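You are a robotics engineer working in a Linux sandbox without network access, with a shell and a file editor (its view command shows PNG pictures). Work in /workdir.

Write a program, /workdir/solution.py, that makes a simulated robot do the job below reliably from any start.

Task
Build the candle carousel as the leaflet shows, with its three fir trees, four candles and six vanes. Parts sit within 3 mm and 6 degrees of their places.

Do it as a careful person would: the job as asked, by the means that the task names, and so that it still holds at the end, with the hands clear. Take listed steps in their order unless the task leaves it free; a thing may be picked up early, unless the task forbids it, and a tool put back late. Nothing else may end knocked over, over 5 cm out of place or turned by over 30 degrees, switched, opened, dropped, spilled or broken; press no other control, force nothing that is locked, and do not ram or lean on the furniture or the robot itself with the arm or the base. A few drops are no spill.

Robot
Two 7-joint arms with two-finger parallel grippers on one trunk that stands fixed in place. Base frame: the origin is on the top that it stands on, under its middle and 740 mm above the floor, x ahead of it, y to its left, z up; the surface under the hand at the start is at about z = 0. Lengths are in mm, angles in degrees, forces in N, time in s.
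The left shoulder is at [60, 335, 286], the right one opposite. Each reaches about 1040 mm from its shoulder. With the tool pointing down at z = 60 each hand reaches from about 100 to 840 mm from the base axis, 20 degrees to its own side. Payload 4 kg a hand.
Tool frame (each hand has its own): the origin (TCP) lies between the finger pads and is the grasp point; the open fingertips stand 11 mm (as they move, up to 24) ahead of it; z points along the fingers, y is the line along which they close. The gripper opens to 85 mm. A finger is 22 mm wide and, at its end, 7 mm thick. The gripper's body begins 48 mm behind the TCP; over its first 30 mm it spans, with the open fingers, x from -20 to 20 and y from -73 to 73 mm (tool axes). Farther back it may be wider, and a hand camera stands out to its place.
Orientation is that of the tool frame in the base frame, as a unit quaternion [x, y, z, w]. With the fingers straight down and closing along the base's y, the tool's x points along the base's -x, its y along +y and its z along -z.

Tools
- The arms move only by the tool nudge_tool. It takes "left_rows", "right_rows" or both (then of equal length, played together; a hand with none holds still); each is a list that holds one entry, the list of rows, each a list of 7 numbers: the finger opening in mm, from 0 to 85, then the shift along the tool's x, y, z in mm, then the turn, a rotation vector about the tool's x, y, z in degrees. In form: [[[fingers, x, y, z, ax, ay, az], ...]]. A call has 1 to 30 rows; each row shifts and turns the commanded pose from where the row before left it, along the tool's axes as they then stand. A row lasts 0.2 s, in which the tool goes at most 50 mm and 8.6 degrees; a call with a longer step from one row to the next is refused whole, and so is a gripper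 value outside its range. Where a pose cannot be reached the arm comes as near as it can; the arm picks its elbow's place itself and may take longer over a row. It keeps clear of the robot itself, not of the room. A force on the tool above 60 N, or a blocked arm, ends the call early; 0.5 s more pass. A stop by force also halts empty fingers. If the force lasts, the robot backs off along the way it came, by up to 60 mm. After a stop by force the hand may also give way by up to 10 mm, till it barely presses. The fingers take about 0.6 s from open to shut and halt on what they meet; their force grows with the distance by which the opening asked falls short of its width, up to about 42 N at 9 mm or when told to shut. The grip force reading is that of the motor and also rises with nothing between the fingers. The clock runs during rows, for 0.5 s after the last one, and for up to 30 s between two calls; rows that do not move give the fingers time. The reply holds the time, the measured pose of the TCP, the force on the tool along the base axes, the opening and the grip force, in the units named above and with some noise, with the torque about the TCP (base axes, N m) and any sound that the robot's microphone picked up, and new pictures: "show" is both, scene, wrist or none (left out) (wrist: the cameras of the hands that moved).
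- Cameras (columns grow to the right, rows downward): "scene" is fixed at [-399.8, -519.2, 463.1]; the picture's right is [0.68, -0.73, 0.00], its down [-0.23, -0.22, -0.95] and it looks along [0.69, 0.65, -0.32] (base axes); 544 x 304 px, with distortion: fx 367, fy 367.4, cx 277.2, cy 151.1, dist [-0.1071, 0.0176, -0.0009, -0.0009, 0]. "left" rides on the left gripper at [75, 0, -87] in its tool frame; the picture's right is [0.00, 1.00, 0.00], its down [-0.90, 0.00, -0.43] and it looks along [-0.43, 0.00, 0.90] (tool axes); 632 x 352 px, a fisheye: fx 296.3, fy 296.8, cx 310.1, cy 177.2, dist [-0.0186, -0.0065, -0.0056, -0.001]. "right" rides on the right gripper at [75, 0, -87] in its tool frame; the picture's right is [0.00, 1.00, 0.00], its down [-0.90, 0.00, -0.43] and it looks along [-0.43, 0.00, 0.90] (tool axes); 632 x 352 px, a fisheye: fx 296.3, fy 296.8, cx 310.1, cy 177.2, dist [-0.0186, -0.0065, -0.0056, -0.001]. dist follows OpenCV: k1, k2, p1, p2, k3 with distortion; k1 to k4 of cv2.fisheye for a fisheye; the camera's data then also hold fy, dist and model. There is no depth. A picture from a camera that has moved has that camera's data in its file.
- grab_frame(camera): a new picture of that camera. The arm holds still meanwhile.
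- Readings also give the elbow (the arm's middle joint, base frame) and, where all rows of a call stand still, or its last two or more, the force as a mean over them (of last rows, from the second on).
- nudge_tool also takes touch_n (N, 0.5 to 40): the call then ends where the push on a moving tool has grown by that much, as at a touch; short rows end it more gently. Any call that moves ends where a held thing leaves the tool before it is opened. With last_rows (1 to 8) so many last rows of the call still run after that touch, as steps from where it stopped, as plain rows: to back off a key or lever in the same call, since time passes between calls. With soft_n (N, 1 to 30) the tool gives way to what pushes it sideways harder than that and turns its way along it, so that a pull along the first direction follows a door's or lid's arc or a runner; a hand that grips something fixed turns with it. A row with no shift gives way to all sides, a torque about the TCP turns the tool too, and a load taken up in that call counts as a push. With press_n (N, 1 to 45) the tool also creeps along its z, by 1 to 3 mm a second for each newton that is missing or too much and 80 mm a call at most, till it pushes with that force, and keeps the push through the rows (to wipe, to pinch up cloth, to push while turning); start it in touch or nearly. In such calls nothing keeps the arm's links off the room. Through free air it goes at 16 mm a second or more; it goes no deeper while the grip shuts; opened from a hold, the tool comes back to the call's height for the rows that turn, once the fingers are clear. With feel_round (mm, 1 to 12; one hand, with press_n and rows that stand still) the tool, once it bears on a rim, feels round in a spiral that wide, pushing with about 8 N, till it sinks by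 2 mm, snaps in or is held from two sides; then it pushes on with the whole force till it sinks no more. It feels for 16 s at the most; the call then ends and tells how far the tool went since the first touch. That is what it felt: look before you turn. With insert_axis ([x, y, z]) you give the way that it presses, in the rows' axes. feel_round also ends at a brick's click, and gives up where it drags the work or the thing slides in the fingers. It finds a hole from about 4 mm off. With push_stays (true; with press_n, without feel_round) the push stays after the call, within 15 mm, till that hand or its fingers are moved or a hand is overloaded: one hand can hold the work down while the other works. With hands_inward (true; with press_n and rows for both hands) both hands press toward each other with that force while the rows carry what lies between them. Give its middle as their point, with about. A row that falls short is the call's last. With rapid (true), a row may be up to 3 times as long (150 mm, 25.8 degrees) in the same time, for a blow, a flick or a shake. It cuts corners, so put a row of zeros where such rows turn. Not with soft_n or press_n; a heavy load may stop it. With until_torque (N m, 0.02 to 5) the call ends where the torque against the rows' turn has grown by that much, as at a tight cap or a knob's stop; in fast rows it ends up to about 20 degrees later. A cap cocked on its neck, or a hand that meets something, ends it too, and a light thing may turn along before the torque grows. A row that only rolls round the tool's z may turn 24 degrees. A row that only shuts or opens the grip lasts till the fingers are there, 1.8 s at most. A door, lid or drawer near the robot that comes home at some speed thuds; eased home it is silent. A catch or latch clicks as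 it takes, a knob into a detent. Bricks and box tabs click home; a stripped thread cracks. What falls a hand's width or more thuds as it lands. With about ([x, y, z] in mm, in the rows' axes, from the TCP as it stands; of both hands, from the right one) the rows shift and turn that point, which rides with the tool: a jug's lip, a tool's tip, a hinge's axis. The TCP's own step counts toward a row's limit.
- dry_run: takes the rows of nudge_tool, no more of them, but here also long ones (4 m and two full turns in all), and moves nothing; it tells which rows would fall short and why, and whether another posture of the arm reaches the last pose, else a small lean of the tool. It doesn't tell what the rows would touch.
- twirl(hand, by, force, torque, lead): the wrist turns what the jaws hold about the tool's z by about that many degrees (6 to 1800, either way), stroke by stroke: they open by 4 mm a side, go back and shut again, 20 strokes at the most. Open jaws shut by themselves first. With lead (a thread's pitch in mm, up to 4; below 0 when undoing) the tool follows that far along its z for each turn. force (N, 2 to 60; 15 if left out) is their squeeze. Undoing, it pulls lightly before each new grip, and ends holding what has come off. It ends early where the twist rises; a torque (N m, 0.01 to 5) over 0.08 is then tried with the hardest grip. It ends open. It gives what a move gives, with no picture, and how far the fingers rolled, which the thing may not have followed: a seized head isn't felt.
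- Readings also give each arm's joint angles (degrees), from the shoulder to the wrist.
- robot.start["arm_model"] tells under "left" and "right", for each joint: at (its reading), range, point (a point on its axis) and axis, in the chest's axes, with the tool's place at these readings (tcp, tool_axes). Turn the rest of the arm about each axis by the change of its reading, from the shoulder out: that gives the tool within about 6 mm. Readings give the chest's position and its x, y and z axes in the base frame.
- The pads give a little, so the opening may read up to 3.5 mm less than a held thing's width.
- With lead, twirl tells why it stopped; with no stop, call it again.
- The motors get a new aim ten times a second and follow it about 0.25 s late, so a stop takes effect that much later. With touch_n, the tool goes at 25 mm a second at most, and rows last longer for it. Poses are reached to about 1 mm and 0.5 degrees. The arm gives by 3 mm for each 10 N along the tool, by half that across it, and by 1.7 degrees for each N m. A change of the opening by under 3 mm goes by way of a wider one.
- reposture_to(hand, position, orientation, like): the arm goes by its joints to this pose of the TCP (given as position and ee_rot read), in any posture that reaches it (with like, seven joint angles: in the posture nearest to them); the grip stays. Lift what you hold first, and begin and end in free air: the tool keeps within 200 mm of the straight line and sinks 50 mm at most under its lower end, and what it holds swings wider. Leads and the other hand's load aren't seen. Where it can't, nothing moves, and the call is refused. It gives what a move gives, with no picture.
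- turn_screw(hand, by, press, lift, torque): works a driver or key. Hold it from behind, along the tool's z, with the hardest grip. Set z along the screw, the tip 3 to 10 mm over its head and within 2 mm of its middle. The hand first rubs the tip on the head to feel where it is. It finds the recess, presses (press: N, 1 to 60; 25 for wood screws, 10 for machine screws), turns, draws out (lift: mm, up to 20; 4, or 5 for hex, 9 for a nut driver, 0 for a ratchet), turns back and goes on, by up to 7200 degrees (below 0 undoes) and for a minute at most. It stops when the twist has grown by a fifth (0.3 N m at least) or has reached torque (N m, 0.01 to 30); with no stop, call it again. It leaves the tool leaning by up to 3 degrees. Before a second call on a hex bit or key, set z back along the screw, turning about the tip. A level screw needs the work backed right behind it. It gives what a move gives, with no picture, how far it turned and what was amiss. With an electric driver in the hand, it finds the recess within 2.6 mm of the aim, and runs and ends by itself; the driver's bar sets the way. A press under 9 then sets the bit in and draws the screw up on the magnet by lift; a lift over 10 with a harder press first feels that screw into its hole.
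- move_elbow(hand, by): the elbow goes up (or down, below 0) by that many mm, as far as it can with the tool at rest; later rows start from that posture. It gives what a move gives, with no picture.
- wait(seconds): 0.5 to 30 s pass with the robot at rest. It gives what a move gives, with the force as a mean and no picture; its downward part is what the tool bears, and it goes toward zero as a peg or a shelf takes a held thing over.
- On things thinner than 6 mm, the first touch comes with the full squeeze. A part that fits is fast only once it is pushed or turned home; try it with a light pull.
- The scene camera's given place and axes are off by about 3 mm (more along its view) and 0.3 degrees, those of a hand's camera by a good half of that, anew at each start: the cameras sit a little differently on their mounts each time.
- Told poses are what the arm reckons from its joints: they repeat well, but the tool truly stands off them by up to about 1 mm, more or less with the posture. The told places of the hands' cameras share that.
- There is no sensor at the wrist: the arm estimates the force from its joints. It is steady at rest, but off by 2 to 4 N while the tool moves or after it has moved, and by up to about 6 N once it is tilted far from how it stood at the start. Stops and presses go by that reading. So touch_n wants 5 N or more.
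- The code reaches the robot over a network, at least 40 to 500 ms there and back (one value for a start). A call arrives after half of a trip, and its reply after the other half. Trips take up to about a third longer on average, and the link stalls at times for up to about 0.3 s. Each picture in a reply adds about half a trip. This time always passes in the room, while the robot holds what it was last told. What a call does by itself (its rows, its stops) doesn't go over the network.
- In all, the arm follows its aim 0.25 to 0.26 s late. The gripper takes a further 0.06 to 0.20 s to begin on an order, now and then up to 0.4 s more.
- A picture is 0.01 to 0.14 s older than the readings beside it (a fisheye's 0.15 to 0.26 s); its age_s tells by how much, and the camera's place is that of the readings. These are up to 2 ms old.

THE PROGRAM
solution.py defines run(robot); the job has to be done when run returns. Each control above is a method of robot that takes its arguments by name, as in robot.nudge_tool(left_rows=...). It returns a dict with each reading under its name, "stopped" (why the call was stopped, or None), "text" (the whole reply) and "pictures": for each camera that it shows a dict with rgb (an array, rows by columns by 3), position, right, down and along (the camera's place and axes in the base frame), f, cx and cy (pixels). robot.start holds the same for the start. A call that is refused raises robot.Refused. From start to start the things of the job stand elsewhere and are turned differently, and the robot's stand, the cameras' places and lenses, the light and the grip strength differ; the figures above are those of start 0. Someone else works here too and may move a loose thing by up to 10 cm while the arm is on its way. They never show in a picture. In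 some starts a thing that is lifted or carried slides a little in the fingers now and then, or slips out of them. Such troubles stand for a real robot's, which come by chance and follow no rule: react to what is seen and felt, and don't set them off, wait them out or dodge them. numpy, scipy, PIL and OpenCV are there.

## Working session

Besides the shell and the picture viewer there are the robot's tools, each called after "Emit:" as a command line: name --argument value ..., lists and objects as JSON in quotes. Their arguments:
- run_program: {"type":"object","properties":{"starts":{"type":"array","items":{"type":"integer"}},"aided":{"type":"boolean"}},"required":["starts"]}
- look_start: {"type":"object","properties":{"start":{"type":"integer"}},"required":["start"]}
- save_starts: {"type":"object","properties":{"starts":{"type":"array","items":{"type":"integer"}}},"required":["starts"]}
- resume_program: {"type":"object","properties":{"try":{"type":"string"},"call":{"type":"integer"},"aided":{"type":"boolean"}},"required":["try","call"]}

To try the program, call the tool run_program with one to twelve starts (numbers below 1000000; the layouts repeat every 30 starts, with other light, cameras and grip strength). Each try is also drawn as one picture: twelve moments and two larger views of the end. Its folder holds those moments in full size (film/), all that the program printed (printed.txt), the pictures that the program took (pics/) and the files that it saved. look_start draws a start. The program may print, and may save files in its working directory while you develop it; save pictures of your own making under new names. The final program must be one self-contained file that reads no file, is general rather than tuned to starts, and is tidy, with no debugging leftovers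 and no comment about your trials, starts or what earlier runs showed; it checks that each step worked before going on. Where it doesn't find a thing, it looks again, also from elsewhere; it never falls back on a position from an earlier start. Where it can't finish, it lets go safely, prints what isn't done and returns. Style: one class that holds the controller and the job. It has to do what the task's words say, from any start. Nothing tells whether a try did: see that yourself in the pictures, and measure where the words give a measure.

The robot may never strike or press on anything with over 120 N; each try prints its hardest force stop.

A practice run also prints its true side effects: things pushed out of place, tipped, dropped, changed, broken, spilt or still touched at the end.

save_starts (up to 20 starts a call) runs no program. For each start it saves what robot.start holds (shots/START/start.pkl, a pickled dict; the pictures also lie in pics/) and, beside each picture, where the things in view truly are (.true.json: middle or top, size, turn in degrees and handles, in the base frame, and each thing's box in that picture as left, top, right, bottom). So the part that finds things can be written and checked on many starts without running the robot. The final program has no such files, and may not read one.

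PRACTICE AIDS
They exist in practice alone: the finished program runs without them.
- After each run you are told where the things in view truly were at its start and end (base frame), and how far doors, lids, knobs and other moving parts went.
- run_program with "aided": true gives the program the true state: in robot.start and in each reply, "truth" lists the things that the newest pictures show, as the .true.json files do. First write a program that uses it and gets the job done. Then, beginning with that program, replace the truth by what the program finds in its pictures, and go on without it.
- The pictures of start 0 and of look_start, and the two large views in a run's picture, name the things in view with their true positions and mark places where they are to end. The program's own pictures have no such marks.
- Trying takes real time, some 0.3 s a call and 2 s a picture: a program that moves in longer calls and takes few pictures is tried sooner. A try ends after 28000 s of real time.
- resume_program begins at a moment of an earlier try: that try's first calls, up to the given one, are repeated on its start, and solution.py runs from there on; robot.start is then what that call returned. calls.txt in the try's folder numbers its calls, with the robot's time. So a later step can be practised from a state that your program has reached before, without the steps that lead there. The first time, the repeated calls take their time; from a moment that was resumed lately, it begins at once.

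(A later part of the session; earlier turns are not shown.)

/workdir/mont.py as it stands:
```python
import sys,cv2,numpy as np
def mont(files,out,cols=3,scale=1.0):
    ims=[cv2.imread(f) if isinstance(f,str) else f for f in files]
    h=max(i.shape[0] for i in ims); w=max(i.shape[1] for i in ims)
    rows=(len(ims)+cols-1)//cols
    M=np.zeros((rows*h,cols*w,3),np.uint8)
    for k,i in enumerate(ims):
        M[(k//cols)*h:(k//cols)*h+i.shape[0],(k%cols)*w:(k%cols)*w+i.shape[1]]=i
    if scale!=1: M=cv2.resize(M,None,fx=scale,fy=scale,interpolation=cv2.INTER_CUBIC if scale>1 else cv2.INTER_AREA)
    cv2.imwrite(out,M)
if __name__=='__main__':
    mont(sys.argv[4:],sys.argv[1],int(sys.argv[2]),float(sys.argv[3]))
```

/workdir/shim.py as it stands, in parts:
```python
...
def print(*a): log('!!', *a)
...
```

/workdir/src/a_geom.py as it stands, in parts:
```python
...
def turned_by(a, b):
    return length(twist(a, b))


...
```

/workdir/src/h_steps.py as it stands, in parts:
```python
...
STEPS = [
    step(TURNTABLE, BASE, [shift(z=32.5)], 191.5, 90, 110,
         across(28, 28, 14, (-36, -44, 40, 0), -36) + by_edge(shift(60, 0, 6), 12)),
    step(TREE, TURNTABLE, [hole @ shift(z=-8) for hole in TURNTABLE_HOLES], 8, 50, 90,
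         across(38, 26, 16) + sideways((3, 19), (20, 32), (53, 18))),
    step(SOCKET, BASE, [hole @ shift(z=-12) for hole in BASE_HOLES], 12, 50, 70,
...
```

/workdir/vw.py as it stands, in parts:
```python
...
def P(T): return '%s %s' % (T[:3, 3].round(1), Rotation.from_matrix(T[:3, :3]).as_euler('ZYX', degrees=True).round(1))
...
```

```bash
cd /workdir; cat src/c_vision.py src/d_view.py; cat shim.py; cat vw.py; cat t37.py; cat ed.py; cat lg.sh
```

```text
# ---------------------------------------------------------------- pictures


def lens(view, angle):
    square = angle * angle
    return 1 + square * (view.dist[0] + square * (view.dist[1] + square * (view.dist[2] + square * view.dist[3])))


def project(view, points):
    local = (points - view.eye) @ view.axes
    aside = np.maximum(np.hypot(local[..., 0], local[..., 1]), 1e-9)
    angle = np.arctan2(aside, local[..., 2])
    return view.centre + view.focal * local[..., :2] * (angle * lens(view, np.minimum(angle, 1.25)) / aside)[..., None]


def sample(image, pixels, smooth=True):
    pixels = np.asarray(pixels, np.float32)
    count = pixels.size // 2
    rows = np.resize(pixels, (count // 256 + 1, 256, 2))
    values = cv2.remap(image, rows, None, cv2.INTER_LINEAR if smooth else cv2.INTER_NEAREST)
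    return values.reshape(-1, *image.shape[2:])[:count].reshape(pixels.shape[:-1] + image.shape[2:])


def hidden(view, points, model, pose, margin):
    """Which points the model, grown by the margin, hides from the camera."""
    back = inverse(pose)
    eye = carry(back, view.eye)
    rays = carry(back, points) - eye
    covered = np.zeros(len(points), bool)
    near = length(np.cross(unit(rays), model.middle - eye)) < model.radius + margin
    if near.any():
        for solid in model.solids:
            rate = rays[near] @ solid.normals.T + 1e-12
            reach = (solid.offsets + margin - solid.normals @ eye) / rate
            covered[near] |= np.where(rate < 0, reach, 0).max(1) < np.minimum(np.where(rate > 0, reach, 1).min(1), 1)
    return covered


def in_sight(view, points, others):
    """Which points lie in the usable part of the view, with none of the other models in front."""
    shown = sample(view.usable, project(view, points), False) > 0
    for model, pose in others:
        shown[shown] = ~hidden(view, points[shown], model, pose, -0.15)
    return shown


def visible_edges(view, model, pose, others):
    """The numbers of the model's edge points that the view shows, and which of them lie on a rim or outline."""
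    edges = model.edges
    toward = carry(inverse(pose), view.eye) - edges[:, :3]
    first, second = (toward * edges[:, 6:9]).sum(1) > 0, (toward * edges[:, 9:]).sum(1) > 0
    sharp = model.is_hole | ((edges[:, 6:9] * edges[:, 9:]).sum(1) < 0.5)
    chosen = np.flatnonzero((first != second) | (first & sharp))
    chosen = chosen[in_sight(view, carry(pose, edges[chosen, :3]), [(model, pose), *others])]
    return chosen, (model.is_hole | (first != second))[chosen]


def find_edges(view, points, directions, reach):
    """Looks across each edge, up to reach pixels to either side: the normals, offsets and contrasts found."""
    pixels = project(view, points)
    along = unit(project(view, points + 0.1 * directions) - pixels)
    across = along[:, ::-1] * (1, -1)
    steps = np.arange(-2 * reach - 3, 2 * reach + 4) / 2
    line = pixels[:, None] + steps[:, None] * across[:, None]
    colours = sum(sample(view.image, line + k * along[:, None]) for k in (-1, 0, 1)) / 3
    slope = length(ndimage.gaussian_filter1d(colours, 1.3, axis=1, order=1, mode="nearest"))
    left, middle, right = slope[:, 2:-4], slope[:, 3:-3], slope[:, 4:-2]
    merit = np.where((middle >= left) & (middle > right), middle, 0) * np.exp(-(steps[3:-3] / reach) ** 2)
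    best = np.arange(len(points)), merit.argmax(1)
    between_steps = (right - left)[best] / np.maximum(2 * (2 * middle - left - right)[best], 1e-6)
    brightness = colours[:, 3:-3].mean(2)[best]
    contrast = np.where(merit[best] > 0, middle[best], 0) / (0.6 + 0.022 * brightness)
    return across, steps[3:-3][best[1]] + np.clip(between_steps, -1, 1) / 2, contrast


def fit(views, model, pose, slack, others=(), axes=np.eye(3), reaches=(6, 4, 2, 2)):
    """Moves the model until its edges lie on those of the views.

    The slack tells how far it may well be off: three shifts along the given axes and three turns about them.
    Returns the pose and the share of its rims and outline that the views bear out.
    """
    slack = np.maximum(slack, 1e-3) * np.array([1, 1, 1, np.pi / 180, np.pi / 180, np.pi / 180])
    moved, support = np.zeros(6), 0.0
    for reach in reaches:
        middle = carry(pose, model.middle)
        found = []
        for view in views:
            chosen, outline = visible_edges(view, model, pose, others)
            if len(chosen) < 8:
                continue
            points = carry(pose, model.edges[chosen, :3])
            across, offsets, contrast = find_edges(view, points, model.edges[chosen, 3:6] @ pose[:3, :3].T, reach)
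            pulls = ((project(view, points[:, None] + 0.1 * np.eye(3)) - project(view, points)[:, None])
                     * across[:, None]).sum(2) * 10
            rates = np.hstack([pulls @ axes, np.cross(points - middle, pulls) @ axes])
            found.append((rates, offsets, contrast, outline))
        if not found:
            return pose, 0.0
        rates, offsets, contrast, outline = map(np.concatenate, zip(*found))
        trust = np.clip(contrast / 3, 0, 1) ** 2 * np.where(outline, 1.0, 0.5)
        step = np.zeros(6)
        for scale in (reach, reach / 2, reach / 4, reach / 4):
            weights = 2 * trust / (1 + ((offsets - rates @ step) / scale) ** 2) ** 2
            step = np.linalg.solve((rates.T * weights) @ rates + np.diag(slack ** -2),
                                   (rates.T * weights) @ offsets - moved / slack ** 2)
        moved += step
        spin = Rotation.from_rotvec(axes @ step[3:]).as_matrix()
        pose = frame(spin, middle + axes @ step[:3] - spin @ middle) @ pose
        agrees = (np.abs(offsets - rates @ step) < 0.9) & (contrast > 1)
        support = agrees[outline].sum() / max(outline.sum(), 12)
    return pose, support


def best_fit(fits):
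    return max(fits, key=lambda result: result[1])


# ---------------------------------------------------------------- the hand cameras

MOUNT = shift(75, 0, -87) @ turn("y", -25.5) @ turn("z", 90)
PAD_EDGES = [((9.5, 42.5, 9.5), (-10.4, 42.5, 9.5)), ((-10.4, 42.5, 9.5), (-10.4, 42.5, -28)),
             ((9.5, 42.5, 9.5), (9.5, 50.5, 9.5)), ((9.5, 45.3, 9.5), (9.5, 45.3, -28))]


def finger(gap):
    """How far the fingertips stand ahead of the TCP, and the (y, z) of a finger's three outer joints."""
    swing = np.arcsin((gap / 2 - 5.5) / 57.5)
    tip = 57.5 * np.cos(swing) - 33
    crank = np.radians(33.3) - swing
    return tip, np.array([(gap / 2 + 7.7, tip - 44.5), (gap / 2 + 25.7, tip - 51),
                          (30.6 + 31.7 * np.cos(crank), -83.5 + 31.7 * np.sin(crank))])


def fill(view, mask, clouds, corner=(0, 0), value=1):
    """Paints the outline of each cloud of points into the mask."""
    for cloud in clouds:
        pixels = np.round((project(view, cloud) - corner) * 8).astype(np.int32)
        cv2.fillConvexPoly(mask, cv2.convexHull(pixels), value, cv2.LINE_8, 3)
    return mask


def beside_fingers(view, gap):
    """The part of a hand camera's picture that the lens lights and the hand does not hide."""
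    height, width = view.image.shape[:2]
    usable = cv2.circle(np.zeros((height, width), np.uint8), (width // 2, height // 2), int(0.475 * width), 1, -1)
    usable[:3] = usable[-20:] = 0
    tip, (inner, outer, crank) = finger(gap)
    half = gap / 2
    pieces = [(11, [(half - 0.5, tip + 0.5), (half + 9, tip + 0.5), (half + 13, tip - 10), (half + 14, tip - 38),
                    (half - 0.5, tip - 38)]),
              (14, [(half + 8, tip - 36), (half + 15, tip - 37), outer + (5, 4), crank + (7, 0), (half, -70)]),
              (20.5, [inner + (-6, 4), inner + (0, 7), inner + (7, 2), (25, -75), (7, -72)])]
    return fill(view, usable, [carry(view.tool, [(x, side * y, z) for x in (-wide, 0, wide) for y, z in outline])
                               for wide, outline in pieces for side in (1, -1)], value=0)


def colours(image, usable):
    """Sorts the pixels by material. The grey table, the least warm of the large areas, serves as white."""
    level = np.log(cv2.GaussianBlur(image, (0, 0), 0.8) + 4)
    tint = level[..., :2] - level[..., 1:]
    greyish = (usable > 0) & (np.abs(tint).max(2) < 0.25) & (level[..., 1] > np.log(45))
    white, bright = np.zeros(2, np.float32), np.median(level)
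    if greyish.sum() > 500:
        tints, levels = tint[greyish][::7], level[..., 1][greyish][::7]
        near = tints.sum(1) <= np.percentile(tints.sum(1), 30)
        for _ in range(3):
            white, bright = np.median(tints[near], 0), np.median(levels[near])
            near = length(tints - white) <= max(0.04, length(tints - white).min())
    red, yellow = np.moveaxis(tint - white, 2, 0)
    shade = level[..., 1] - bright
    grey = np.hypot(red, yellow) < 0.08 - 0.16 * np.minimum(shade, 0)

    def with_fringe(patch):
        return (cv2.blur(patch.astype(np.float32), (3, 3)) > 0.25) & ~grey | patch & (shade > 0)

    rules = {GREEN: with_fringe((red < -0.25) & (yellow > 0.1)),
             RED: with_fringe(red > 0.25 + 0.7 * np.maximum(yellow, 0) - 0.15 * np.minimum(shade, -0.3)),
             BRASS: with_fringe((yellow > 0.16) & (yellow > 0.08 + 1.85 * red)
                                | (shade > 0.35) & (red < 0.05) & (yellow > 0.05)),
             PALE: (yellow > 0.16) & (yellow > 0.98 * red) & (shade > -1.5),
             DARK: (red > 0.04 - 0.12 * shade) & (shade < -0.15) | (shade < -1.6),
             TABLE: grey}
    return np.select(list(rules.values()), list(rules), OTHER).astype(np.uint8), red + 0.1 * shade


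def make_view(picture, position, gap, offset, balls=np.zeros((0, 4))):
    """A hand camera's picture with all that is needed to measure in it, taken with the TCP at this position.

    The offset corrects the camera's mount, and the balls cover what else of the robot may be in sight.
    """
    left, _, right = np.linalg.svd(np.array([picture["right"], picture["down"], picture["along"]], float).T)
    tool = frame(left @ right @ MOUNT[:3, :3].T, position)
    view = Record(image=np.asarray(picture["rgb"], np.float32), tool=tool, axes=left @ right,
                  eye=carry(tool, MOUNT[:3, 3] + offset), centre=np.array([picture["cx"], picture["cy"]]) - 0.5,
                  focal=np.array([picture["f"], picture["fy"]]), dist=picture["dist"])
    view.usable = beside_fingers(view, gap)
    for ball in balls:
        ray = unit(ball[:3] - view.eye)
        if between(ray, view.axes[:, 2]) < 75:
            rim = unit(np.cross(spokes(12) @ view.axes.T, ray))
            fill(view, view.usable, [ball[:3] + (ball[3] + 2) * rim], value=0)
    view.colours, view.warmth = colours(view.image, view.usable)
    return view


def mount_offset(picture):
    """How far a hand camera sits from its told place, from where its picture shows the open pads."""
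    edges = np.vstack([edge_line(*np.multiply(ends, (1, side, 1)), -UP, -UP, spacing)
                       for ends, spacing in zip(PAD_EDGES, (1.4, 1.6, 0.8, 3.1)) for side in (1, -1)])
    pads = Record(solids=[], edges=edges, is_hole=np.ones(len(edges), bool), middle=np.zeros(3), radius=0)
    view = make_view(picture, np.zeros(3), 85, np.zeros(3))
    view.eye, view.axes, view.usable = MOUNT[:3, 3], MOUNT[:3, :3], np.ones_like(view.usable)
    fits = [fit([view], pads, shift(*start), (3, 3, 3, 0, 0, 0), reaches=(12, 8, 5, 3, 2, 2))
            for start in [(0, 0, 0), *product((-2, 2), (-1.5, 1.5), (-2, 2))]]
    return -best_fit(fits)[0][:3, 3]




# ======== development shim
import warnings; warnings.filterwarnings("ignore", "Gimbal")
import pickle, time, builtins, traceback
np.set_printoptions(suppress=True, linewidth=200, precision=1)
DROPS = {}
_log = open('log.txt', 'w')
def log(*a): builtins.print(*a, file=_log, flush=True)
def print(*a): log('!!', *a)
def P(T): return '%s %s' % (T[:3, 3], Rotation.from_matrix(T[:3, :3]).as_euler('ZYX', degrees=True))
class Logged(Carousel):
    calls = 0; depth = 0
    def __init__(s, robot):
        s.shots = open('views.pkl', 'wb'); s.t0 = time.time(); s.rng = np.random.default_rng(int(robot.start['pictures']['left']['rgb'].sum())); super().__init__(robot); log('offsets', s.offsets)
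    def command(s, hand, goal, control, **a):
        s.calls += 1
        try: return super().command(hand, goal, control, **a)
        except s.robot.Refused as x: log('!! refused', x, s.joints(hand), np.array(a.get('like', 0)), s.joints(OTHER_HAND[hand])); raise
        finally:
            r = s.reading
            if 'show' not in a: log('  c%d %.0fs' % (s.calls, r['clock']), hand[0], 'rep' if 'like' in a else 'gl', {k: v for k, v in a.items() if k.endswith('_n')} or '', goal[:3, 3], 'err', (s.tool(hand) - goal)[:3, 3], 'F', np.array(r[hand + '_force']), 'gap', s.gap(hand), (r['stopped'] or '')[:14] + (r['stopped'] or '')[30:62], ('!!arm %.0f' % m) if (m := s.clearances(arm_balls(hand, s.joints(hand))).min()) < 15 else '')
    def look(s, hand):
        v = super().look(hand); v.call = s.calls
        d = {k: x for k, x in vars(v).items() if k not in ('image', 'colours', 'warmth', 'usable')}
        d.update(hand=hand, png=cv2.imencode('.png', np.dstack([v.image.astype(np.uint8), v.usable]))[1], things=[(t.kind.name, t.pose, t.seat is not None) for t in s.things], truth=s.reading.get('truth'), walls=(s.back, s.side), gap=s.gap(hand), held={h: x and (x.thing.kind.name, x.pose) for h, x in s.held.items()})
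        pickle.dump(d, s.shots); s.shots.flush(); log('  c%d look' % s.calls, hand[0]); return v
    def locate(s, t, views, *a, **k):
        p = t.pose
        try: return super().locate(t, views, *a, **k)
        finally: log(' locate', t.kind.name, 'merit %.2f' % t.merit, P(t.pose), 'd', (t.pose - p)[:3, 3], twist(p, t.pose))
    def measure_grip(s, h, *a, **k):
        H = s.held[h]; p = inverse(H.pose)
        try: return super().measure_grip(h, *a, **k)
        finally: q = inverse(H.pose); log(' grip', H.thing.kind.name, 'merit %.2f' % H.thing.merit, 'at', q[:3, 3], 'd', (q - p)[:3, 3], p[:3, :3] @ twist(p, q))
    def survey(s):
        super().survey(); log('walls', s.back, s.side)
        for t in s.things: log(' found', t.kind.name, '%.2f' % t.merit, P(t.pose))
    def choose_pick(s, step, t):
        t0 = time.process_time(); r = super().choose_pick(step, t)
        if not r: return log('!! nopick', t.kind.name, P(t.pose))
        g, st = r; log('PICK', t.kind.name, t.pose[:3, 3], st.hand, 'grip', [x is g for x in step.grips].index(True), P(st.tool), 'cost %.1f' % st.cost, 'cpu %.1f' % (time.process_time() - t0)); return r
    def put_in(s, step, st): log('PUT', step.kind.name, st.hand, P(st.tool), 'cost %.1f' % st.cost); return super().put_in(step, st)
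    def route(s, h, g):
        r = super().route(h, g)
        if r is None:
            B = np.vstack([s.body(h, q) for q in np.linspace(s.joints(h), g.joints, 30)]); c = s.clearances(B); o = s.body(OTHER_HAND[h], s.joints(OTHER_HAND[h]))
            log(' noroute', h, s.joints(h), g.joints, [(i, round(c[i])) for i in np.flatnonzero(c < 20).tolist()], 'arm %.0f goal %.0f' % (gap_between(B, o), gap_between(s.body(h, g.joints), o)))
        return r
    def follow(s, h, poses, **o):
        if DROPS and s.held[h] and len(poses) > 3 and not o and s.rng.random() < DROPS.get(s.held[h].thing.kind.name, 0):
            n = s.held[h].thing.kind.name; DROPS[n] *= .3; super().follow(h, poses[:s.rng.integers(1, len(poses))]); log('DROP', n, P(s.held[h].thing.pose)); s.fingers(h, s.held[h].width + 10); s.fingers(h, 0)
        return super().follow(h, poses, **o)
    def swing(s, h, a, b):
        if DROPS and s.held[h] and not s.held[OTHER_HAND[h]] and s.rng.random() < DROPS.get(s.held[h].thing.kind.name, 0) * .2:
            n = s.held[h].thing.kind.name; DROPS[n] *= .3; super().swing(h, a, Record(joints=a.joints + s.rng.uniform(.2, .9) * (b.joints - a.joints))); log('DROP carried', n, P(s.held[h].thing.pose)); s.fingers(h, s.held[h].width + 10); s.fingers(h, 0)
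        try: return super().swing(h, a, b)
        finally:
            e = length(links(h, s.joints(h))[0] - links(h, b.joints)[0])
            if e > 60 or np.abs(s.joints(h) - b.joints).max() > 45: log('  drift %.0f' % e, s.joints(h), b.joints)
    def shove(s, t): t0 = time.process_time(); r = super().shove(t); log('!! SHOVE', t.kind.name, P(t.pose), r, 'cpu %.0f' % (time.process_time() - t0)); return r
    def lay_down(s, *a): log('LAYDOWN'); return super().lay_down(*a)
    def seek(s):
        t = s.lost[0]; log('SEEK', t.kind.name, P(t.pose)); t0 = time.process_time(); super().seek(); t = s.things[-1]; log('SEEK got %.2f' % t.merit, P(t.pose), 'seated' * bool(t.seat), 'cpu %.0f' % (time.process_time() - t0))
    def inspect(s):
        log('INSPECT'); super().inspect(); T = [t for t in s.things if t.seat]; D = [t.pose[2, 3] - (t.seat.parent.pose @ t.seat.pose)[2, 3] for t in T]
        log('!! inspected: least %.2f %s, highest %.1f %s' % (*min((t.merit, t.kind.name) for t in T), max(D), T[np.argmax(D)].kind.name), 'vanes', np.array([t.pose[2, 3] for t in s.all_of(VANE)]))
    def set_down(s, *a, **k): log('SETDOWN'); return super().set_down(*a, **k)
    def meeting(s, *a):
        t0 = time.process_time(); r = super().meeting(*a); log('MEET', a[0], r and [P(x.tool) for x in r], 'cpu %.1f' % (time.process_time() - t0)); return r
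    def lower_into(s, h, *a):
        c = s.calls; n = s.held[h].thing.kind.name; super().lower_into(h, *a); r = s.tool(h)[2, 3] - a[0][2, 3]; log(' LOWERED', n, 'height', r and round(r, 1), 'calls', s.calls - c, 'off', (s.tool(h) - a[0])[:3, 3] @ np.array([np.cross(a[0][:3, 1], UP), a[0][:3, 1]]).T); return r
def run(robot):
    c = Logged(robot)
    try: c.build()
    except BaseException: log('!!', traceback.format_exc()); raise
    finally: log('END %.0f s sim, %.0f s real, %d calls' % (c.reading['clock'], time.time() - c.t0, c.calls))
import pickle,glob,sys
for _f in sorted(glob.glob('/workdir/src/[a-z]_*.py')): exec(open(_f).read())
from mont import mont
np.set_printoptions(suppress=True,linewidth=200,precision=2)
KD={k.name:k for k in KINDS+[LEAFLET]}
PAL=np.array([(170,170,170),(0,200,0),(0,0,255),(0,255,255),(90,160,230),(40,50,100),(255,120,0)],np.uint8)
def P(T): return '%s %s' % (T[:3, 3].round(1), Rotation.from_matrix(T[:3, :3]).as_euler('ZYX', degrees=True).round(1))
@lru_cache(None)
def recs(run):
    f=open(glob.glob('/workdir/runs/%s/views.pkl'%run.replace(':','_start'))[0],'rb');R={}
    while True:
        try: d=pickle.load(f);R[d['call']]=d
        except Exception: return R
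def get(run,c):
    v=Record(**recs(run)[c]);im=cv2.imdecode(v.png,-1);v.image=im[...,:3].astype(np.float32);v.usable=im[...,3].copy();v.colours,v.warmth=colours(v.image,v.usable)
    v.things=[Record(kind=KD[n],pose=p,seat=s) for n,p,s in v.things];return v
def pic(v,items=None,lab=False,z=1,box=None,g=.6):
    im=(PAL[v.colours]*np.where(v.usable>0,1,.4)[...,None]).astype(np.uint8) if lab else (255*(v.image[...,::-1]/255)**g).astype(np.uint8)
    if items is None: items=solids_of(v.things)
    x0,y0,x1,y1=box or (0,0,im.shape[1],im.shape[0]);im=cv2.resize(im[y0:y1,x0:x1],None,fx=z,fy=z,interpolation=cv2.INTER_CUBIC)
    for m,T in items:
        c,o=visible_edges(v,m,T,[i for i in items if i[1] is not T])
        for q in project(v,carry(T,m.edges[c[o],:3])): cv2.circle(im,tuple(int(round(a*8)) for a in((q-(x0,y0)+.5)*z-.5)),6 if z>1.5 else 2,(0,255,0),-1,cv2.LINE_AA,3)
    cv2.putText(im,str(v.call),(3,14),0,.5,(255,255,255));return im
if __name__=='__main__':
    ims=[];mode='';
    for a in sys.argv[1:]:
        if ':' in a: run=a
        elif a[0]=='-': mode=a
        else: ims.append(pic(get(run,int(a)),[] if 'r' in mode or 'l' in mode else None,'l' in mode,*((2,(158,110,474,286)) if 'z' in mode else ())))
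    mont(ims,'/workdir/v/a.png',min(3,len(ims)))
def world(v):
    c=Carousel.__new__(Carousel);c.set_walls(*v.walls);c.things=v.things;c.held=dict.fromkeys(SIDES);return c
from vw import *
import os
R={}
for d in sorted(glob.glob('runs/01[345]*')):
    run=os.path.basename(d).replace('_start',':');recs.cache_clear();D=recs(run);cs=[c for c in D if c<1100]
    for a,b in zip(cs,cs[1:]):
        h=D[b]['hand'];H=D[b]['held'][h]
        if H and H[0] in('vane','candle') and not any(D[a]['held'].values()) and apart(D[a]['tool'],D[b]['tool'])<15:
            A,B=get(run,a),get(run,b);k=KD[H[0]+' rack'];r=[t for t in A.things if t.kind is k]
            p=min([t for t in A.things if t.kind.name==H[0]],key=lambda t:apart(t.pose,A.tool))
            if not r or clearance(as_balls([carry(inverse(r[0].pose),p.pose[:3,3])],0),k.model.solids[0])>0: continue
            m=[]
            for v in(A,B):
                O=[t for t in v.things if t.kind is not k];q,s=settle([v],k,r[0].pose,solids_of(O),LEVEL,8);m.append((s,likeness([v],[unexplained(v,O)],k,q)))
            R.setdefault(H[0],[]).append((round(m[1][0]*m[1][1]/(m[0][0]*m[0][1]+1e-3),2),run,b,np.round(m,2).ravel().tolist()))
for k in R:
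    print(k,len(R[k]),'least before',sorted(round(x[3][0]*x[3][1],2) for x in R[k])[:6])
    for x in sorted(R[k])[:4]: print(x)
def rep(f,*pairs):
    p='/workdir/'+(f if '.' in f else [x for x in __import__('glob').glob('src/%s_*.py'%f)][0]); s=open(p).read()
    for a,b in zip(pairs[::2],pairs[1::2]):
        assert s.count(a)==1,(s.count(a),a)
        s=s.replace(a,b)
    open(p,'w').write(s)
def method(f,name,new):
    import re
    p='/workdir/'+(f if '.' in f else __import__('glob').glob('src/%s_*.py'%f)[0]); s=open(p).read()
    m=re.search(r'^( *)def %s\(.*?(?=\n+(?: {0,%s}\S|\Z))'%(name,len(re.search(r'^( *)def %s\('%name,s,re.M).group(1))),s,re.M|re.S)
    s=s[:m.start()]+new.strip('\n')+s[m.end():]; open(p,'w').write(s)
#!/bin/sh
# lg.sh run start from to
awk -v a=$3 -v b=$4 '/^  c[0-9]/{c=substr($1,2)+0} c>=a&&c<=b' runs/$1_start$2/log.txt | sed 's/  */ /g; s/\[ /[/g; s/ \]/]/g; s/stopped in row.*changed.*/TOUCH/' | cut -c1-${5:-170}
```

```bash
cd /workdir; cat mock.py; cat mockall.sh; cat st.py; ls runs | tail -30
```

```text
import sys,os,glob
src=open('/workdir/solution.py').read(); os.makedirs('/tmp/mock%s'%sys.argv[1],exist_ok=True); os.chdir('/tmp/mock%s'%sys.argv[1]); exec(src)
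class Fake:
    class Refused(Exception): pass
    def __init__(s,n): s.start=pickle.load(open(f'/workdir/shots/{n}/start.pkl','rb')); s.r=dict(s.start); s.T={h:frame(Rotation.from_quat(s.r[h+'_ee_rot']).as_matrix(),s.r[h+'_position']) for h in SIDES}
    def put(s,h,T,q):
        s.T[h]=T; s.r=dict(s.r); s.r[h+'_position']=T[:3,3]; s.r[h+'_ee_rot']=Rotation.from_matrix(T[:3,:3]).as_quat()
        if q is not None: s.r[h+'_joint angles']=q
        return s.r
    def reposture_to(s,hand,position,orientation,like):
        s.r['clock']+=1+abs(np.subtract(like,s.r[hand+'_joint angles'])).max()/20
        return s.put(hand,frame(Rotation.from_quat(orientation).as_matrix(),position),like)
    def nudge_tool(s,**a):
        h='left' if 'left_rows' in a else 'right';T=s.T[h]
        for r in a[h+'_rows'][0]: T=T@frame(Rotation.from_rotvec(r[4:],degrees=True).as_matrix(),r[1:4]); s.r['clock']+=.2
        s.r['clock']+=.7; s.r[h+'_finger_gap']=r[0] or s.width[h]
        return s.put(h,T,posture(h,T,s.r[h+'_joint angles'][2]) if s.r[h+'_joint angles'][1]>-40 else None)
class Mock(Logged):
    pass
    def look(s,h):
        assert s.calls<1500
        return Record(tool=s.tool(h))
    def locate(s,*a,**k): return True
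    def check(s,*a): pass
    def inspect(s): s.inspected=True
    def swing(s,h,a,b): super().swing(h,a,b); s.reading=s.robot.put(h,s.robot.T[h],b.joints)
    def measure_grip(s,*a,**k): pass
    def take(s,h,t,g,*a): s.robot.width[h]=g.width; return super().take(h,t,g,*a)
    def lower_into(s,h,goal,*a): s.glide(h,goal,4)
n=sys.argv[1]; F=pickle.load(open(glob.glob(f'/workdir/runs/007_start{n}/found.pkl')[0],'rb'))
base=F[0][1]; W={0:743,10:545,12:542,16:845,18:1046,21:695,24:548,26:1142,29:695,5:944,8:542,9:692}[int(n)]; B=696 if n in('21','29') else 750
def find_wall(v,axis,across,along): return B if axis==0 else (W if W<across[1] else None)
def find_leaflets(v,b,s): return [new_thing(LEAFLET,shift(b-202,s-y),1) for y in(598,1473)]
def search(v,k,*a):
    L=[new_thing(k,p,1) for m,p in F if m==k.name and p[1,3]>W-1085]
    return L+[new_thing(k,shift(180+50*KINDS.index(k)%150 if 0 else (330 if k is SOCKET else 400),W-1030)@k.usual[0],1) for _ in range(k.count-len(L))]
def fit(v,m,pose,*a,**k): return pose,1
r=Fake(n); r.width={}; c=Mock(r)
try: c.build()
except Exception: log('!!',traceback.format_exc())
log('END %.0f s sim, %.0f s real, %d calls' % (c.reading['clock'], time.time() - c.t0, c.calls))
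export OMP_NUM_THREADS=1 OPENBLAS_NUM_THREADS=1; cd /workdir
echo 0 5 8 9 10 12 16 18 21 24 26 29 | xargs -n1 -P2 python3 mock.py
for n in 0 5 8 9 10 12 16 18 21 24 26 29; do echo "== $n: put $(grep -c ^PUT /tmp/mock$n/log.txt) setdown $(grep -c ^SETD /tmp/mock$n/log.txt) meet $(grep -c ^MEET /tmp/mock$n/log.txt) $(tail -1 /tmp/mock$n/log.txt)"; grep '^!!' /tmp/mock$n/log.txt | uniq -c; done
import re,sys,glob,numpy as np
def A(s): return np.array(s.split(),float)
for d in sorted(sum([glob.glob('runs/%s*/log.txt'%a.replace(':','_start')) for a in sys.argv[1:] if a[0]!='-'],[])):
    print('==',d.split('/')[1]);c=0;last='';n=0;hops=[];ref=0;seen={};meet=0;sd=0
    for l in open(d):
        m=re.match(r'  c(\d+)',l)
        if m: c=m.group(1)
        if 'held thing left the tool;' in l or re.match(r'!! Setback: the \w+ left the|!! nopick',l): continue
        l=re.sub(r'(?<=\S) +',' ',l)
        if re.search('passed its|blocked|!!arm',l): print(l.rstrip()[:170])
        m=re.match(r' (grip|locate) (.*) merit (\S+) .* d \[(.*?)\] \[(.*?)\]',l)
        if m and (np.linalg.norm(A(m[4]))>(3.5 if m[1]=='grip' else 6) or np.linalg.norm(A(m[5])*(1,1,m[2]=='vane' or m[1]!='grip'))>5 or float(m[3])<.45): print(' ',c,m[1],m[2],m[3],A(m[4]),A(m[5]))
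        m=re.match(r' LOWERED (\S+) height (\S+) calls (\d+)',l)
        if m:
            n+=1
            if abs(float(m[2].replace('None','0')))>2.5 or int(m[3])>7: hops.append('%s@%s:%s/%s'%(m[1],c,m[2],m[3]))
        m=re.match(r' found (\D+) (\S+)',l)
        if m and float(m[2])<.35 and m[1]!='leaflet': print(l.rstrip())
        if l.startswith('!! refused it found'): ref+=1
        elif l.startswith('SEEK') and ' got ' not in l: pass
        elif l.startswith('!!') and seen.setdefault(l,[]).append(1) is None and len(seen[l])>3: pass
        elif l.startswith('!!') or l.startswith('SEEK') or l.startswith('LAY') or l.startswith('DROP'): print(' ',c,l.rstrip()[:170])
        meet+=l.startswith('MEET');sd+=l.startswith('SETD')
        if l.startswith('END'): print(' ',l.strip(),'| in',n,'meet',meet,'setd',sd,'ref',ref,*hops)
012_start44
012_start45
013_start41
013_start42
013_start47
013_start48
013_start49
013_start50
013_start51
013_start52
014_start46
014_start53
014_start54
014_start55
014_start56
014_start57
014_start58
014_start59
015_start60
015_start65
015_start69
015_start80
015_start82
015_start83
015_start84
015_start85
015_start86
015_start87
015_start88
015_start89
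```

```bash
cd /workdir; ./lg.sh 015 89 405 440 200; python3 vw.py 015:89 $(grep -E '^  c(41[0-9]|42[0-9]) look' runs/015_start89/log.txt | awk '{print substr($1,2)}')
```

```text
 c405 753s r gl {'touch_n': 7} [306. 54.3 233.6] err [-0. -0.4 6.1] F [-1. -2.5 0.6] gap 12.1 TOUCH
 c406 753s r gl [306. 54.3 243.7] err [0.2 0.1 -0.3] F [0.2 -2.1 -1.7] gap 12.1 
 c407 754s r gl [305. 52.7 243.7] err [-0.3 0.1 0.4] F [0. -0.6 -0.4] gap 12.1 
 c408 756s r gl {'touch_n': 7} [305. 52.7 233.6] err [-0.3 0.4 0.7] F [-2. -0.5 -0.5] gap 12.1 
 c409 758s r gl {'touch_n': 9} [305. 52.7 219.3] err [-0.3 0.5 4.7] F [-2.3 0.3 0.9] gap 12.1 TOUCH
 LOWERED vane height -1.1 calls 9 off [0.7 -0.5]
 c410 760s r gl [305. 52.7 224.] err [-0.3 0.5 0.] F [-2. 0.9 0.2] gap 21.6 
 c411 761s r gl [305. 52.7 254.] err [0.5 0.5 -0.4] F [-1.4 -1.3 -0.8] gap 21.6 
 c412 look r
 locate vane merit 0.78 [312. 64.8 182.] [-122.1 -0. -0.] d [0.2 1.1 -1.2] [-0. 0. -0.8]
 c413 763s r gl [305. 52.7 299.5] err [0.6 0.4 0.3] F [-0.5 -1.4 -1.2] gap 21.6 
PICK vane [241.4 365. 15.2] left grip 30 [253. 343.5 55.2] [104.9 15.1 -154.1] cost 2.3 cpu 0.8
 c414 767s l rep [525.5 368. 463.] err [-0.3 -0.1 0.2] F [-1.5 0.2 -1.1] gap 18.7 
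 c415 768s l rep [428. 382.8 239.5] err [-0. 0.5 0.2] F [1. 0.9 0.1] gap 18.7 
 c416 770s l rep [253. 343.5 125.2] err [-0.6 -0.1 0.6] F [1.4 2.9 -1.] gap 18.7 
 c417 772s l gl [253. 343.5 125.2] err [-0.3 0. 0.7] F [1.6 2.9 -0.9] gap 22.9 
 c418 look l
 locate vane merit 0.79 [242. 364.9 15.] [-83.8 3. 0.] d [0.5 -0.1 -0.2] [0. 0. -0.1]
 c419 773s l gl [253.5 343.4 125.] err [0.2 0.2 0.9] F [1.3 2.9 -1.1] gap 22.9 
 c420 777s l gl {'touch_n': 9} [253.5 343.4 55.] err [0.1 -0.1 0.1] F [0.8 2.5 -0.2] gap 22.9 
 c421 778s l gl [253.5 343.4 55.] err [1.3 -0.2 1.3] F [2.3 2.4 3.2] gap 14.7 
 c422 780s l gl [254.8 343.2 126.3] err [-1.2 -0.2 -1.7] F [0.6 1.6 -2.2] gap 12.3 
 c423 look l
 grip vane merit 0.78 at [35.2 -0.4 34.8] d [1.1 -0.4 1.2] [-0.1 -0. -0.7]
PUT vane left [277.1 88.6 229.4] [-2.1 20. 179.9] cost 0.8
 c424 783s r rep [445. -27.6 430.2] err [-0.2 -0.1 0.1] F [-1.7 -2.5 -3.] gap 21.6 
 c425 785s r rep [514.9 -172. 579.3] err [-0.5 -0.4 0.4] F [0.5 -2.4 -2.5] gap 21.6 
 c426 787s r rep [484.4 -330. 732.3] err [0.7 0.1 -0.1] F [0.6 -2.3 -2.1] gap 21.6 
 c427 789s l rep [253.6 343. 174.6] err [0.2 -0.1 -0.5] F [0.4 2.9 -0.2] gap 12.1 
 c428 790s l rep [296.8 277.6 200.5] err [-0.2 -0.7 -0.6] F [0.4 3.9 -1.2] gap 12.1 
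 c429 792s l rep [308.2 187.1 232.6] err [0.3 -0.4 -0.4] F [0.1 2.2 -0.9] gap 12.1 
 c430 794s l rep [277.1 88.6 269.9] err [-0. -0.8 -0.1] F [-0.5 1.6 -0.8] gap 12.1 
 c431 look l
 grip vane merit 1.00 at [35.2 0.6 35.1] d [-0. 1. 0.3] [-1.7 0.2 1.]
 locate hub merit 0.81 [327. 87.5 176.6] [-122.1 -0. 0.] d [0.6 -0.1 -0.2] [0. -0. -0.9]
 c432 795s l gl [277.8 88.5 252.6] err [0.6 0.2 -0.6] F [-0.4 2.1 -0.7] gap 12.1 
 c433 798s l gl {'touch_n': 7} [277.8 88.5 236.6] err [-0.3 0.6 -0.8] F [-0.5 2.1 -2.2] gap 12.1 
 c434 800s l gl {'touch_n': 9} [277.8 88.5 223.9] err [-0.5 0.1 4.1] F [0.2 2. 0.9] gap 12.1 TOUCH
 LOWERED vane height -0.1 calls 3 off [0.5 -0.1]
 c435 801s l gl [277.8 88.5 228.] err [-0.5 0.1 -0.1] F [0.6 2.4 -0.8] gap 24.9 
 c436 802s l gl [277.8 88.5 258.] err [-0.1 0.6 0.] F [-0.6 2.1 -0.7] gap 24.9 
 c437 look l
 locate vane merit 0.77 [300.1 88.5 181.6] [177.7 -0. 0.] d [1.3 0.1 -1.5] [0. 0. -0.2]
 c438 805s l gl [277.8 88.5 303.5] err [0.3 0.6 -0.2] F [0.2 1.6 -0.9] gap 24.9 
PICK vane [304.2 419.1 14.9] left grip 0 [302.7 433.2 56.2] [-84.1 -3. 180.] cost 2.9 cpu 0.4
 c439 808s l rep [348.7 199.1 232.5] err [-0. 0.4 -0.6] F [0.3 2.2 0.2] gap 24.9 
 c440 812s l rep [355.6 326.1 172.5] err [0.2 0.2 -0.6] F [0.7 2.4 0.2] gap 24.9 
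```

View /workdir/v/a.png

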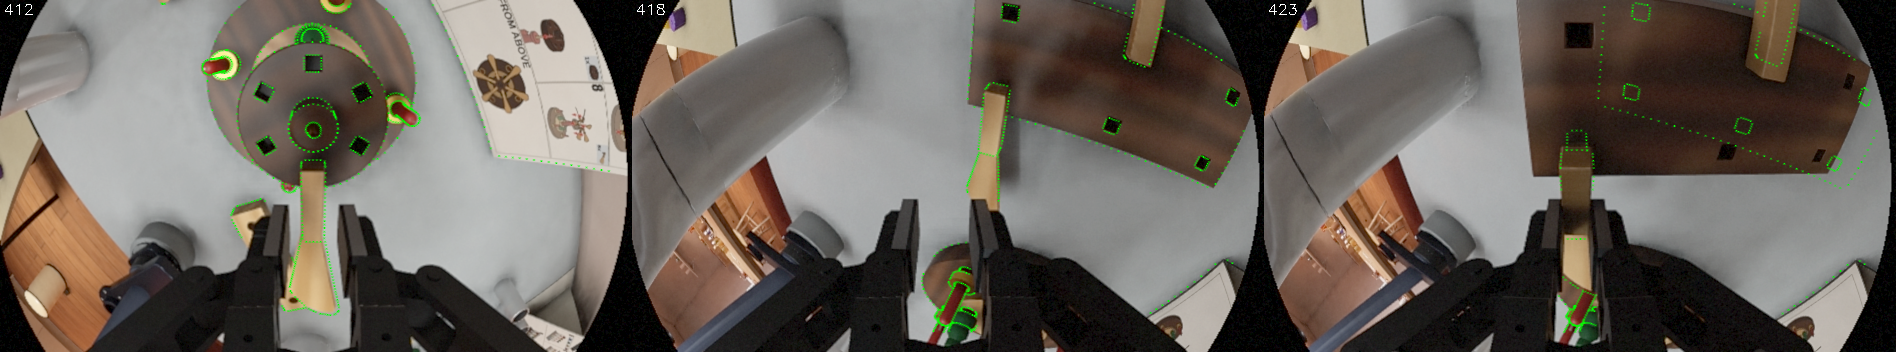

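```bash
cd /workdir; grep -H -E '^PICK vane \[[^]]* 1[3-6]\.[0-9 ]*\]' runs/01[0-5]*/log.txt | sed 's/  */ /g; s/runs\///; s/\/log.txt//' | cut -c1-150 | head -60; python3 - <<'E'
exec(open('vw.py').read().split("if __name__")[0])
for i,g in enumerate(STEPS[-1].grips):
    if i<45: print(i,g.width,round(g.cost,1),g.places,round(turned_by(np.eye(4),g.skew)),P(g.pose))
E
```

```text
010_start32:PICK vane [338. 511.7 15.2] left grip 0 [338.1 497.5 58. ] [ 90.4 -3. 180. ] cost 2.0 cpu 0.5
010_start34:PICK vane [462.7 309.2 15.8] left grip 0 [459.9 295.3 58.6] [ 78.6 -3. 180. ] cost 1.8 cpu 0.6
010_start34:PICK vane [395.7 322.4 15.7] left grip 0 [393. 308.5 58.6] [ 78.8 -3. 180. ] cost 2.0 cpu 0.6
010_start34:PICK vane [336.7 381. 15.6] left grip 0 [339.5 394.8 58.4] [-101.4 -3. 180. ] cost 2.2 cpu 0.6
010_start36:PICK vane [338.4 509.1 15.6] left grip 0 [338.4 494.9 56.4] [ 90. -3. -180.] cost 2.3 cpu 0.5
010_start36:PICK vane [270.6 508.9 15. ] left grip 0 [270.6 494.7 55.8] [ 89.7 -3. 180. ] cost 2.9 cpu 0.5
010_start37:PICK vane [353.7 531. 15.3] left grip 0 [353.2 545.2 58.2] [ -87.7 -3. -180. ] cost 1.8 cpu 0.5
010_start37:PICK vane [285.8 528.2 14.9] left grip 0 [285.2 542.3 57.7] [ -87.7 -3. -180. ] cost 2.1 cpu 0.3
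010_start40:PICK vane [338.2 259.9 15.6] left grip 0 [338.1 274.1 56.4] [-89.8 -3. 180. ] cost 2.5 cpu 0.7
012_start33:PICK vane [423.5 498. 15.8] left grip 0 [422.9 483.8 57.1] [ 87.5 -3. 180. ] cost 2.2 cpu 0.3
012_start34:PICK vane [461.8 309.3 16. ] left grip 0 [459.1 295.4 57.4] [ 79. -3. 180.] cost 2.3 cpu 0.5
012_start34:PICK vane [395.6 322.3 15.4] left grip 0 [392.8 308.4 58.7] [ 78.8 -3. 180. ] cost 2.0 cpu 0.4
012_start34:PICK vane [336.5 381.1 15.6] left grip 0 [339.3 395. 58.9] [-101.3 -3. 180. ] cost 2.1 cpu 0.4
012_start34:PICK vane [336.9 381.9 15.5] left grip 0 [339.6 395.8 58.8] [-101. -3. -180.] cost 2.1 cpu 0.8
012_start34:PICK vane [336.9 381.9 15.5] left grip 7 [339.6 395.8 58.8] [ 79. 3. 180.] cost 2.1 cpu 0.7
012_start36:PICK vane [338.1 509.3 15.1] left grip 0 [338.1 495.1 56.4] [ 90. -3. -180.] cost 2.2 cpu 0.3
012_start36:PICK vane [270. 509.1 14.7] left grip 0 [270. 494.9 56. ] [ 90. -3. 180.] cost 2.7 cpu 0.3
012_start41:PICK vane [274.1 400.3 16.2] left grip 2 [275. 386.6 58.7] [ 93.7 17. -180. ] cost 3.0 cpu 0.8
012_start44:PICK vane [270.8 355.8 15.2] left grip 1 [271.6 370.4 57.6] [-93.1 -23. 180. ] cost 2.8 cpu 0.7
012_start45:PICK vane [398.4 363.5 14.9] left grip 0 [399.7 377.6 56.2] [ -95.2 -3. -180. ] cost 2.4 cpu 0.4
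012_start45:PICK vane [330.1 369.8 14.7] left grip 0 [331.5 383.9 58. ] [-95.6 -3. 180. ] cost 2.1 cpu 0.3
013_start41:PICK vane [273.9 400.4 16.6] left grip 2 [274.8 386.6 59.1] [ 93.7 17. -180. ] cost 2.6 cpu 0.8
013_start42:PICK vane [406.3 211.1 14.7] left grip 0 [406.3 196.9 56. ] [ 89.9 -3. 180. ] cost 2.4 cpu 0.7
013_start42:PICK vane [406.1 258.5 14.8] left grip 0 [406.1 272.7 56.1] [ -89.9 -3. -180. ] cost 2.4 cpu 0.5
013_start47:PICK vane [339.8 474.4 15.5] left grip 0 [339.6 488.6 56.8] [-89. -3. 180.] cost 2.3 cpu 0.3
013_start48:PICK vane [288.7 730.9 15.6] left grip 0 [291.2 717. 56.9] [100.1 -3. 180. ] cost 2.2 cpu 0.3
013_start48:PICK vane [414.2 801.6 15.2] left grip 0 [411.6 815.5 56.5] [ -79.5 -3. -180. ] cost 2.4 cpu 0.3
013_start49:PICK vane [407.6 511.3 15.8] left grip 0 [407.6 497.1 57.1] [ 89.9 -3. 180. ] cost 2.1 cpu 0.3
013_start50:PICK vane [344.8 648.7 14.2] left grip 0 [345. 634.6 57.6] [ 90.7 -3. 180. ] cost 1.8 cpu 0.3
014_start46:PICK vane [268.5 512. 15.3] left grip 0 [268.7 497.8 56.6] [ 90.9 -3. 180. ] cost 2.8 cpu 0.3
014_start46:PICK vane [406.1 559.5 15.1] left grip 0 [405.9 573.7 56.4] [ -89.5 -3. -180. ] cost 2.2 cpu 0.4
014_start55:PICK vane [390.1 331.5 15.3] left grip 0 [389.9 317.3 56.6] [ 89.1 -3. 180. ] cost 2.4 cpu 0.6
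014_start56:PICK vane [337.8 860.1 15.5] left grip 0 [337.9 874.3 58.8] [-90.4 -3. 180. ] cost 2.1 cpu 0.2
015_start65:PICK vane [270.2 612. 15.5] left grip 0 [270.2 597.8 56.8] [ 90. -3. -180.] cost 2.3 cpu 0.4
015_start69:PICK vane [319.9 366.9 15.4] left grip 0 [320.6 352.7 56.8] [ 93.1 -3. -180. ] cost 2.7 cpu 0.5
015_start69:PICK vane [317.7 413.5 14.7] left grip 0 [317.1 427.7 56.1] [-87.7 -3. 180. ] cost 2.9 cpu 0.6
015_start80:PICK vane [342.6 648.6 14.9] left grip 0 [342.9 634.5 56.2] [ 91.2 -3. 180. ] cost 2.1 cpu 0.2
015_start85:PICK vane [390. 331.6 16. ] left grip 0 [389.8 317.4 57.3] [ 89.3 -3. 180. ] cost 2.3 cpu 0.3
015_start86:PICK vane [338.8 858.4 14.9] left grip 0 [338.9 872.6 58.2] [-90.2 -3. 180. ] cost 2.0 cpu 0.3
015_start89:PICK vane [241.4 365. 15.2] left grip 30 [253. 343.5 55.2] [ 104.9 15.1 -154.1] cost 2.3 cpu 0.8
015_start89:PICK vane [304.2 419.1 14.9] left grip 0 [302.7 433.2 56.2] [-84.1 -3. 180. ] cost 2.9 cpu 0.4
015_start89:PICK vane [278.9 409. 14.9] left grip 0 [276.6 423. 58.2] [-80.7 -3. 180. ] cost 2.7 cpu 0.2
0 12 0.0 True 0 [12. -0. 42.] [180.   0. 180.]
1 12 1.7 True 0 [12.4 -0.  43.2] [180. -20. 180.]
2 12 1.7 True 0 [11.6 -0.  43.2] [180.  20. 180.]
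3 12 3.0 True 0 [18.4 -0.  42.2] [180. -36. 180.]
4 12 3.0 True 0 [ 5.6 -0.  42.2] [180.  36. 180.]
5 12 4.2 True 0 [23.2 -0.  40. ] [180. -50. 180.]
6 12 4.2 True 0 [ 0.8 -0.  40. ] [180.  50. 180.]
7 12 2.0 True 0 [12.  0. 42.] [  0.   0. 180.]
8 12 3.7 True 0 [11.6  0.  43.2] [  0. -20. 180.]
9 12 3.7 True 0 [12.4  0.  43.2] [  0.  20. 180.]
10 12 5.0 True 0 [ 5.6  0.  42.2] [  0. -36. 180.]
11 12 5.0 True 0 [18.4  0.  42.2] [  0.  36. 180.]
12 12 6.2 True 0 [ 0.8  0.  40. ] [  0. -50. 180.]
13 12 6.2 True 0 [23.2  0.  40. ] [  0.  50. 180.]
14 12 3.0 True 25 [21. -0. 42.] [180.   0. 180.]
15 12 4.7 True 25 [21.4 -0.  43.2] [180. -20. 180.]
16 12 4.7 True 25 [20.6 -0.  43.2] [180.  20. 180.]
17 12 6.0 True 25 [27.4 -0.  42.2] [180. -36. 180.]
18 12 6.0 True 25 [14.6 -0.  42.2] [180.  36. 180.]
19 12 7.2 True 25 [32.2 -0.  40. ] [180. -50. 180.]
20 12 7.2 True 25 [ 9.8 -0.  40. ] [180.  50. 180.]
21 12 3.0 True 25 [21.  0. 42.] [  0.   0. 180.]
22 12 4.7 True 25 [20.6  0.  43.2] [  0. -20. 180.]
23 12 4.7 True 25 [21.4  0.  43.2] [  0.  20. 180.]
24 12 6.0 True 25 [14.6  0.  42.2] [  0. -36. 180.]
25 12 6.0 True 25 [27.4  0.  42.2] [  0.  36. 180.]
26 12 7.2 True 25 [ 9.8  0.  40. ] [  0. -50. 180.]
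27 12 7.2 True 25 [32.2  0.  40. ] [  0.  50. 180.]
28 12 3.0 True 25 [21. -0. 42.] [180.   0. 180.]
29 12 4.7 True 25 [21.4 -0.  43.2] [180. -20. 180.]
30 12 4.7 True 25 [20.6 -0.  43.2] [180.  20. 180.]
31 12 6.0 True 25 [27.4 -0.  42.2] [180. -36. 180.]
32 12 6.0 True 25 [14.6 -0.  42.2] [180.  36. 180.]
33 12 7.2 True 25 [32.2 -0.  40. ] [180. -50. 180.]
34 12 7.2 True 25 [ 9.8 -0.  40. ] [180.  50. 180.]
35 12 3.0 True 25 [21.  0. 42.] [  0.   0. 180.]
36 12 4.7 True 25 [20.6  0.  43.2] [  0. -20. 180.]
37 12 4.7 True 25 [21.4  0.  43.2] [  0.  20. 180.]
38 12 6.0 True 25 [14.6  0.  42.2] [  0. -36. 180.]
39 12 6.0 True 25 [27.4  0.  42.2] [  0.  36. 180.]
40 12 7.2 True 25 [ 9.8  0.  40. ] [  0. -50. 180.]
41 12 7.2 True 25 [32.2  0.  40. ] [  0.  50. 180.]
42 12 0.5 False 0 [ 21.  -20.5  21.5] [180.   0.  90.]
43 12 2.2 False 0 [ 20.6 -21.7  21.5] [160.   0.  90.]
44 12 3.5 False 0 [ 27.4 -20.7  21.5] [-144.    0.   90.]
```

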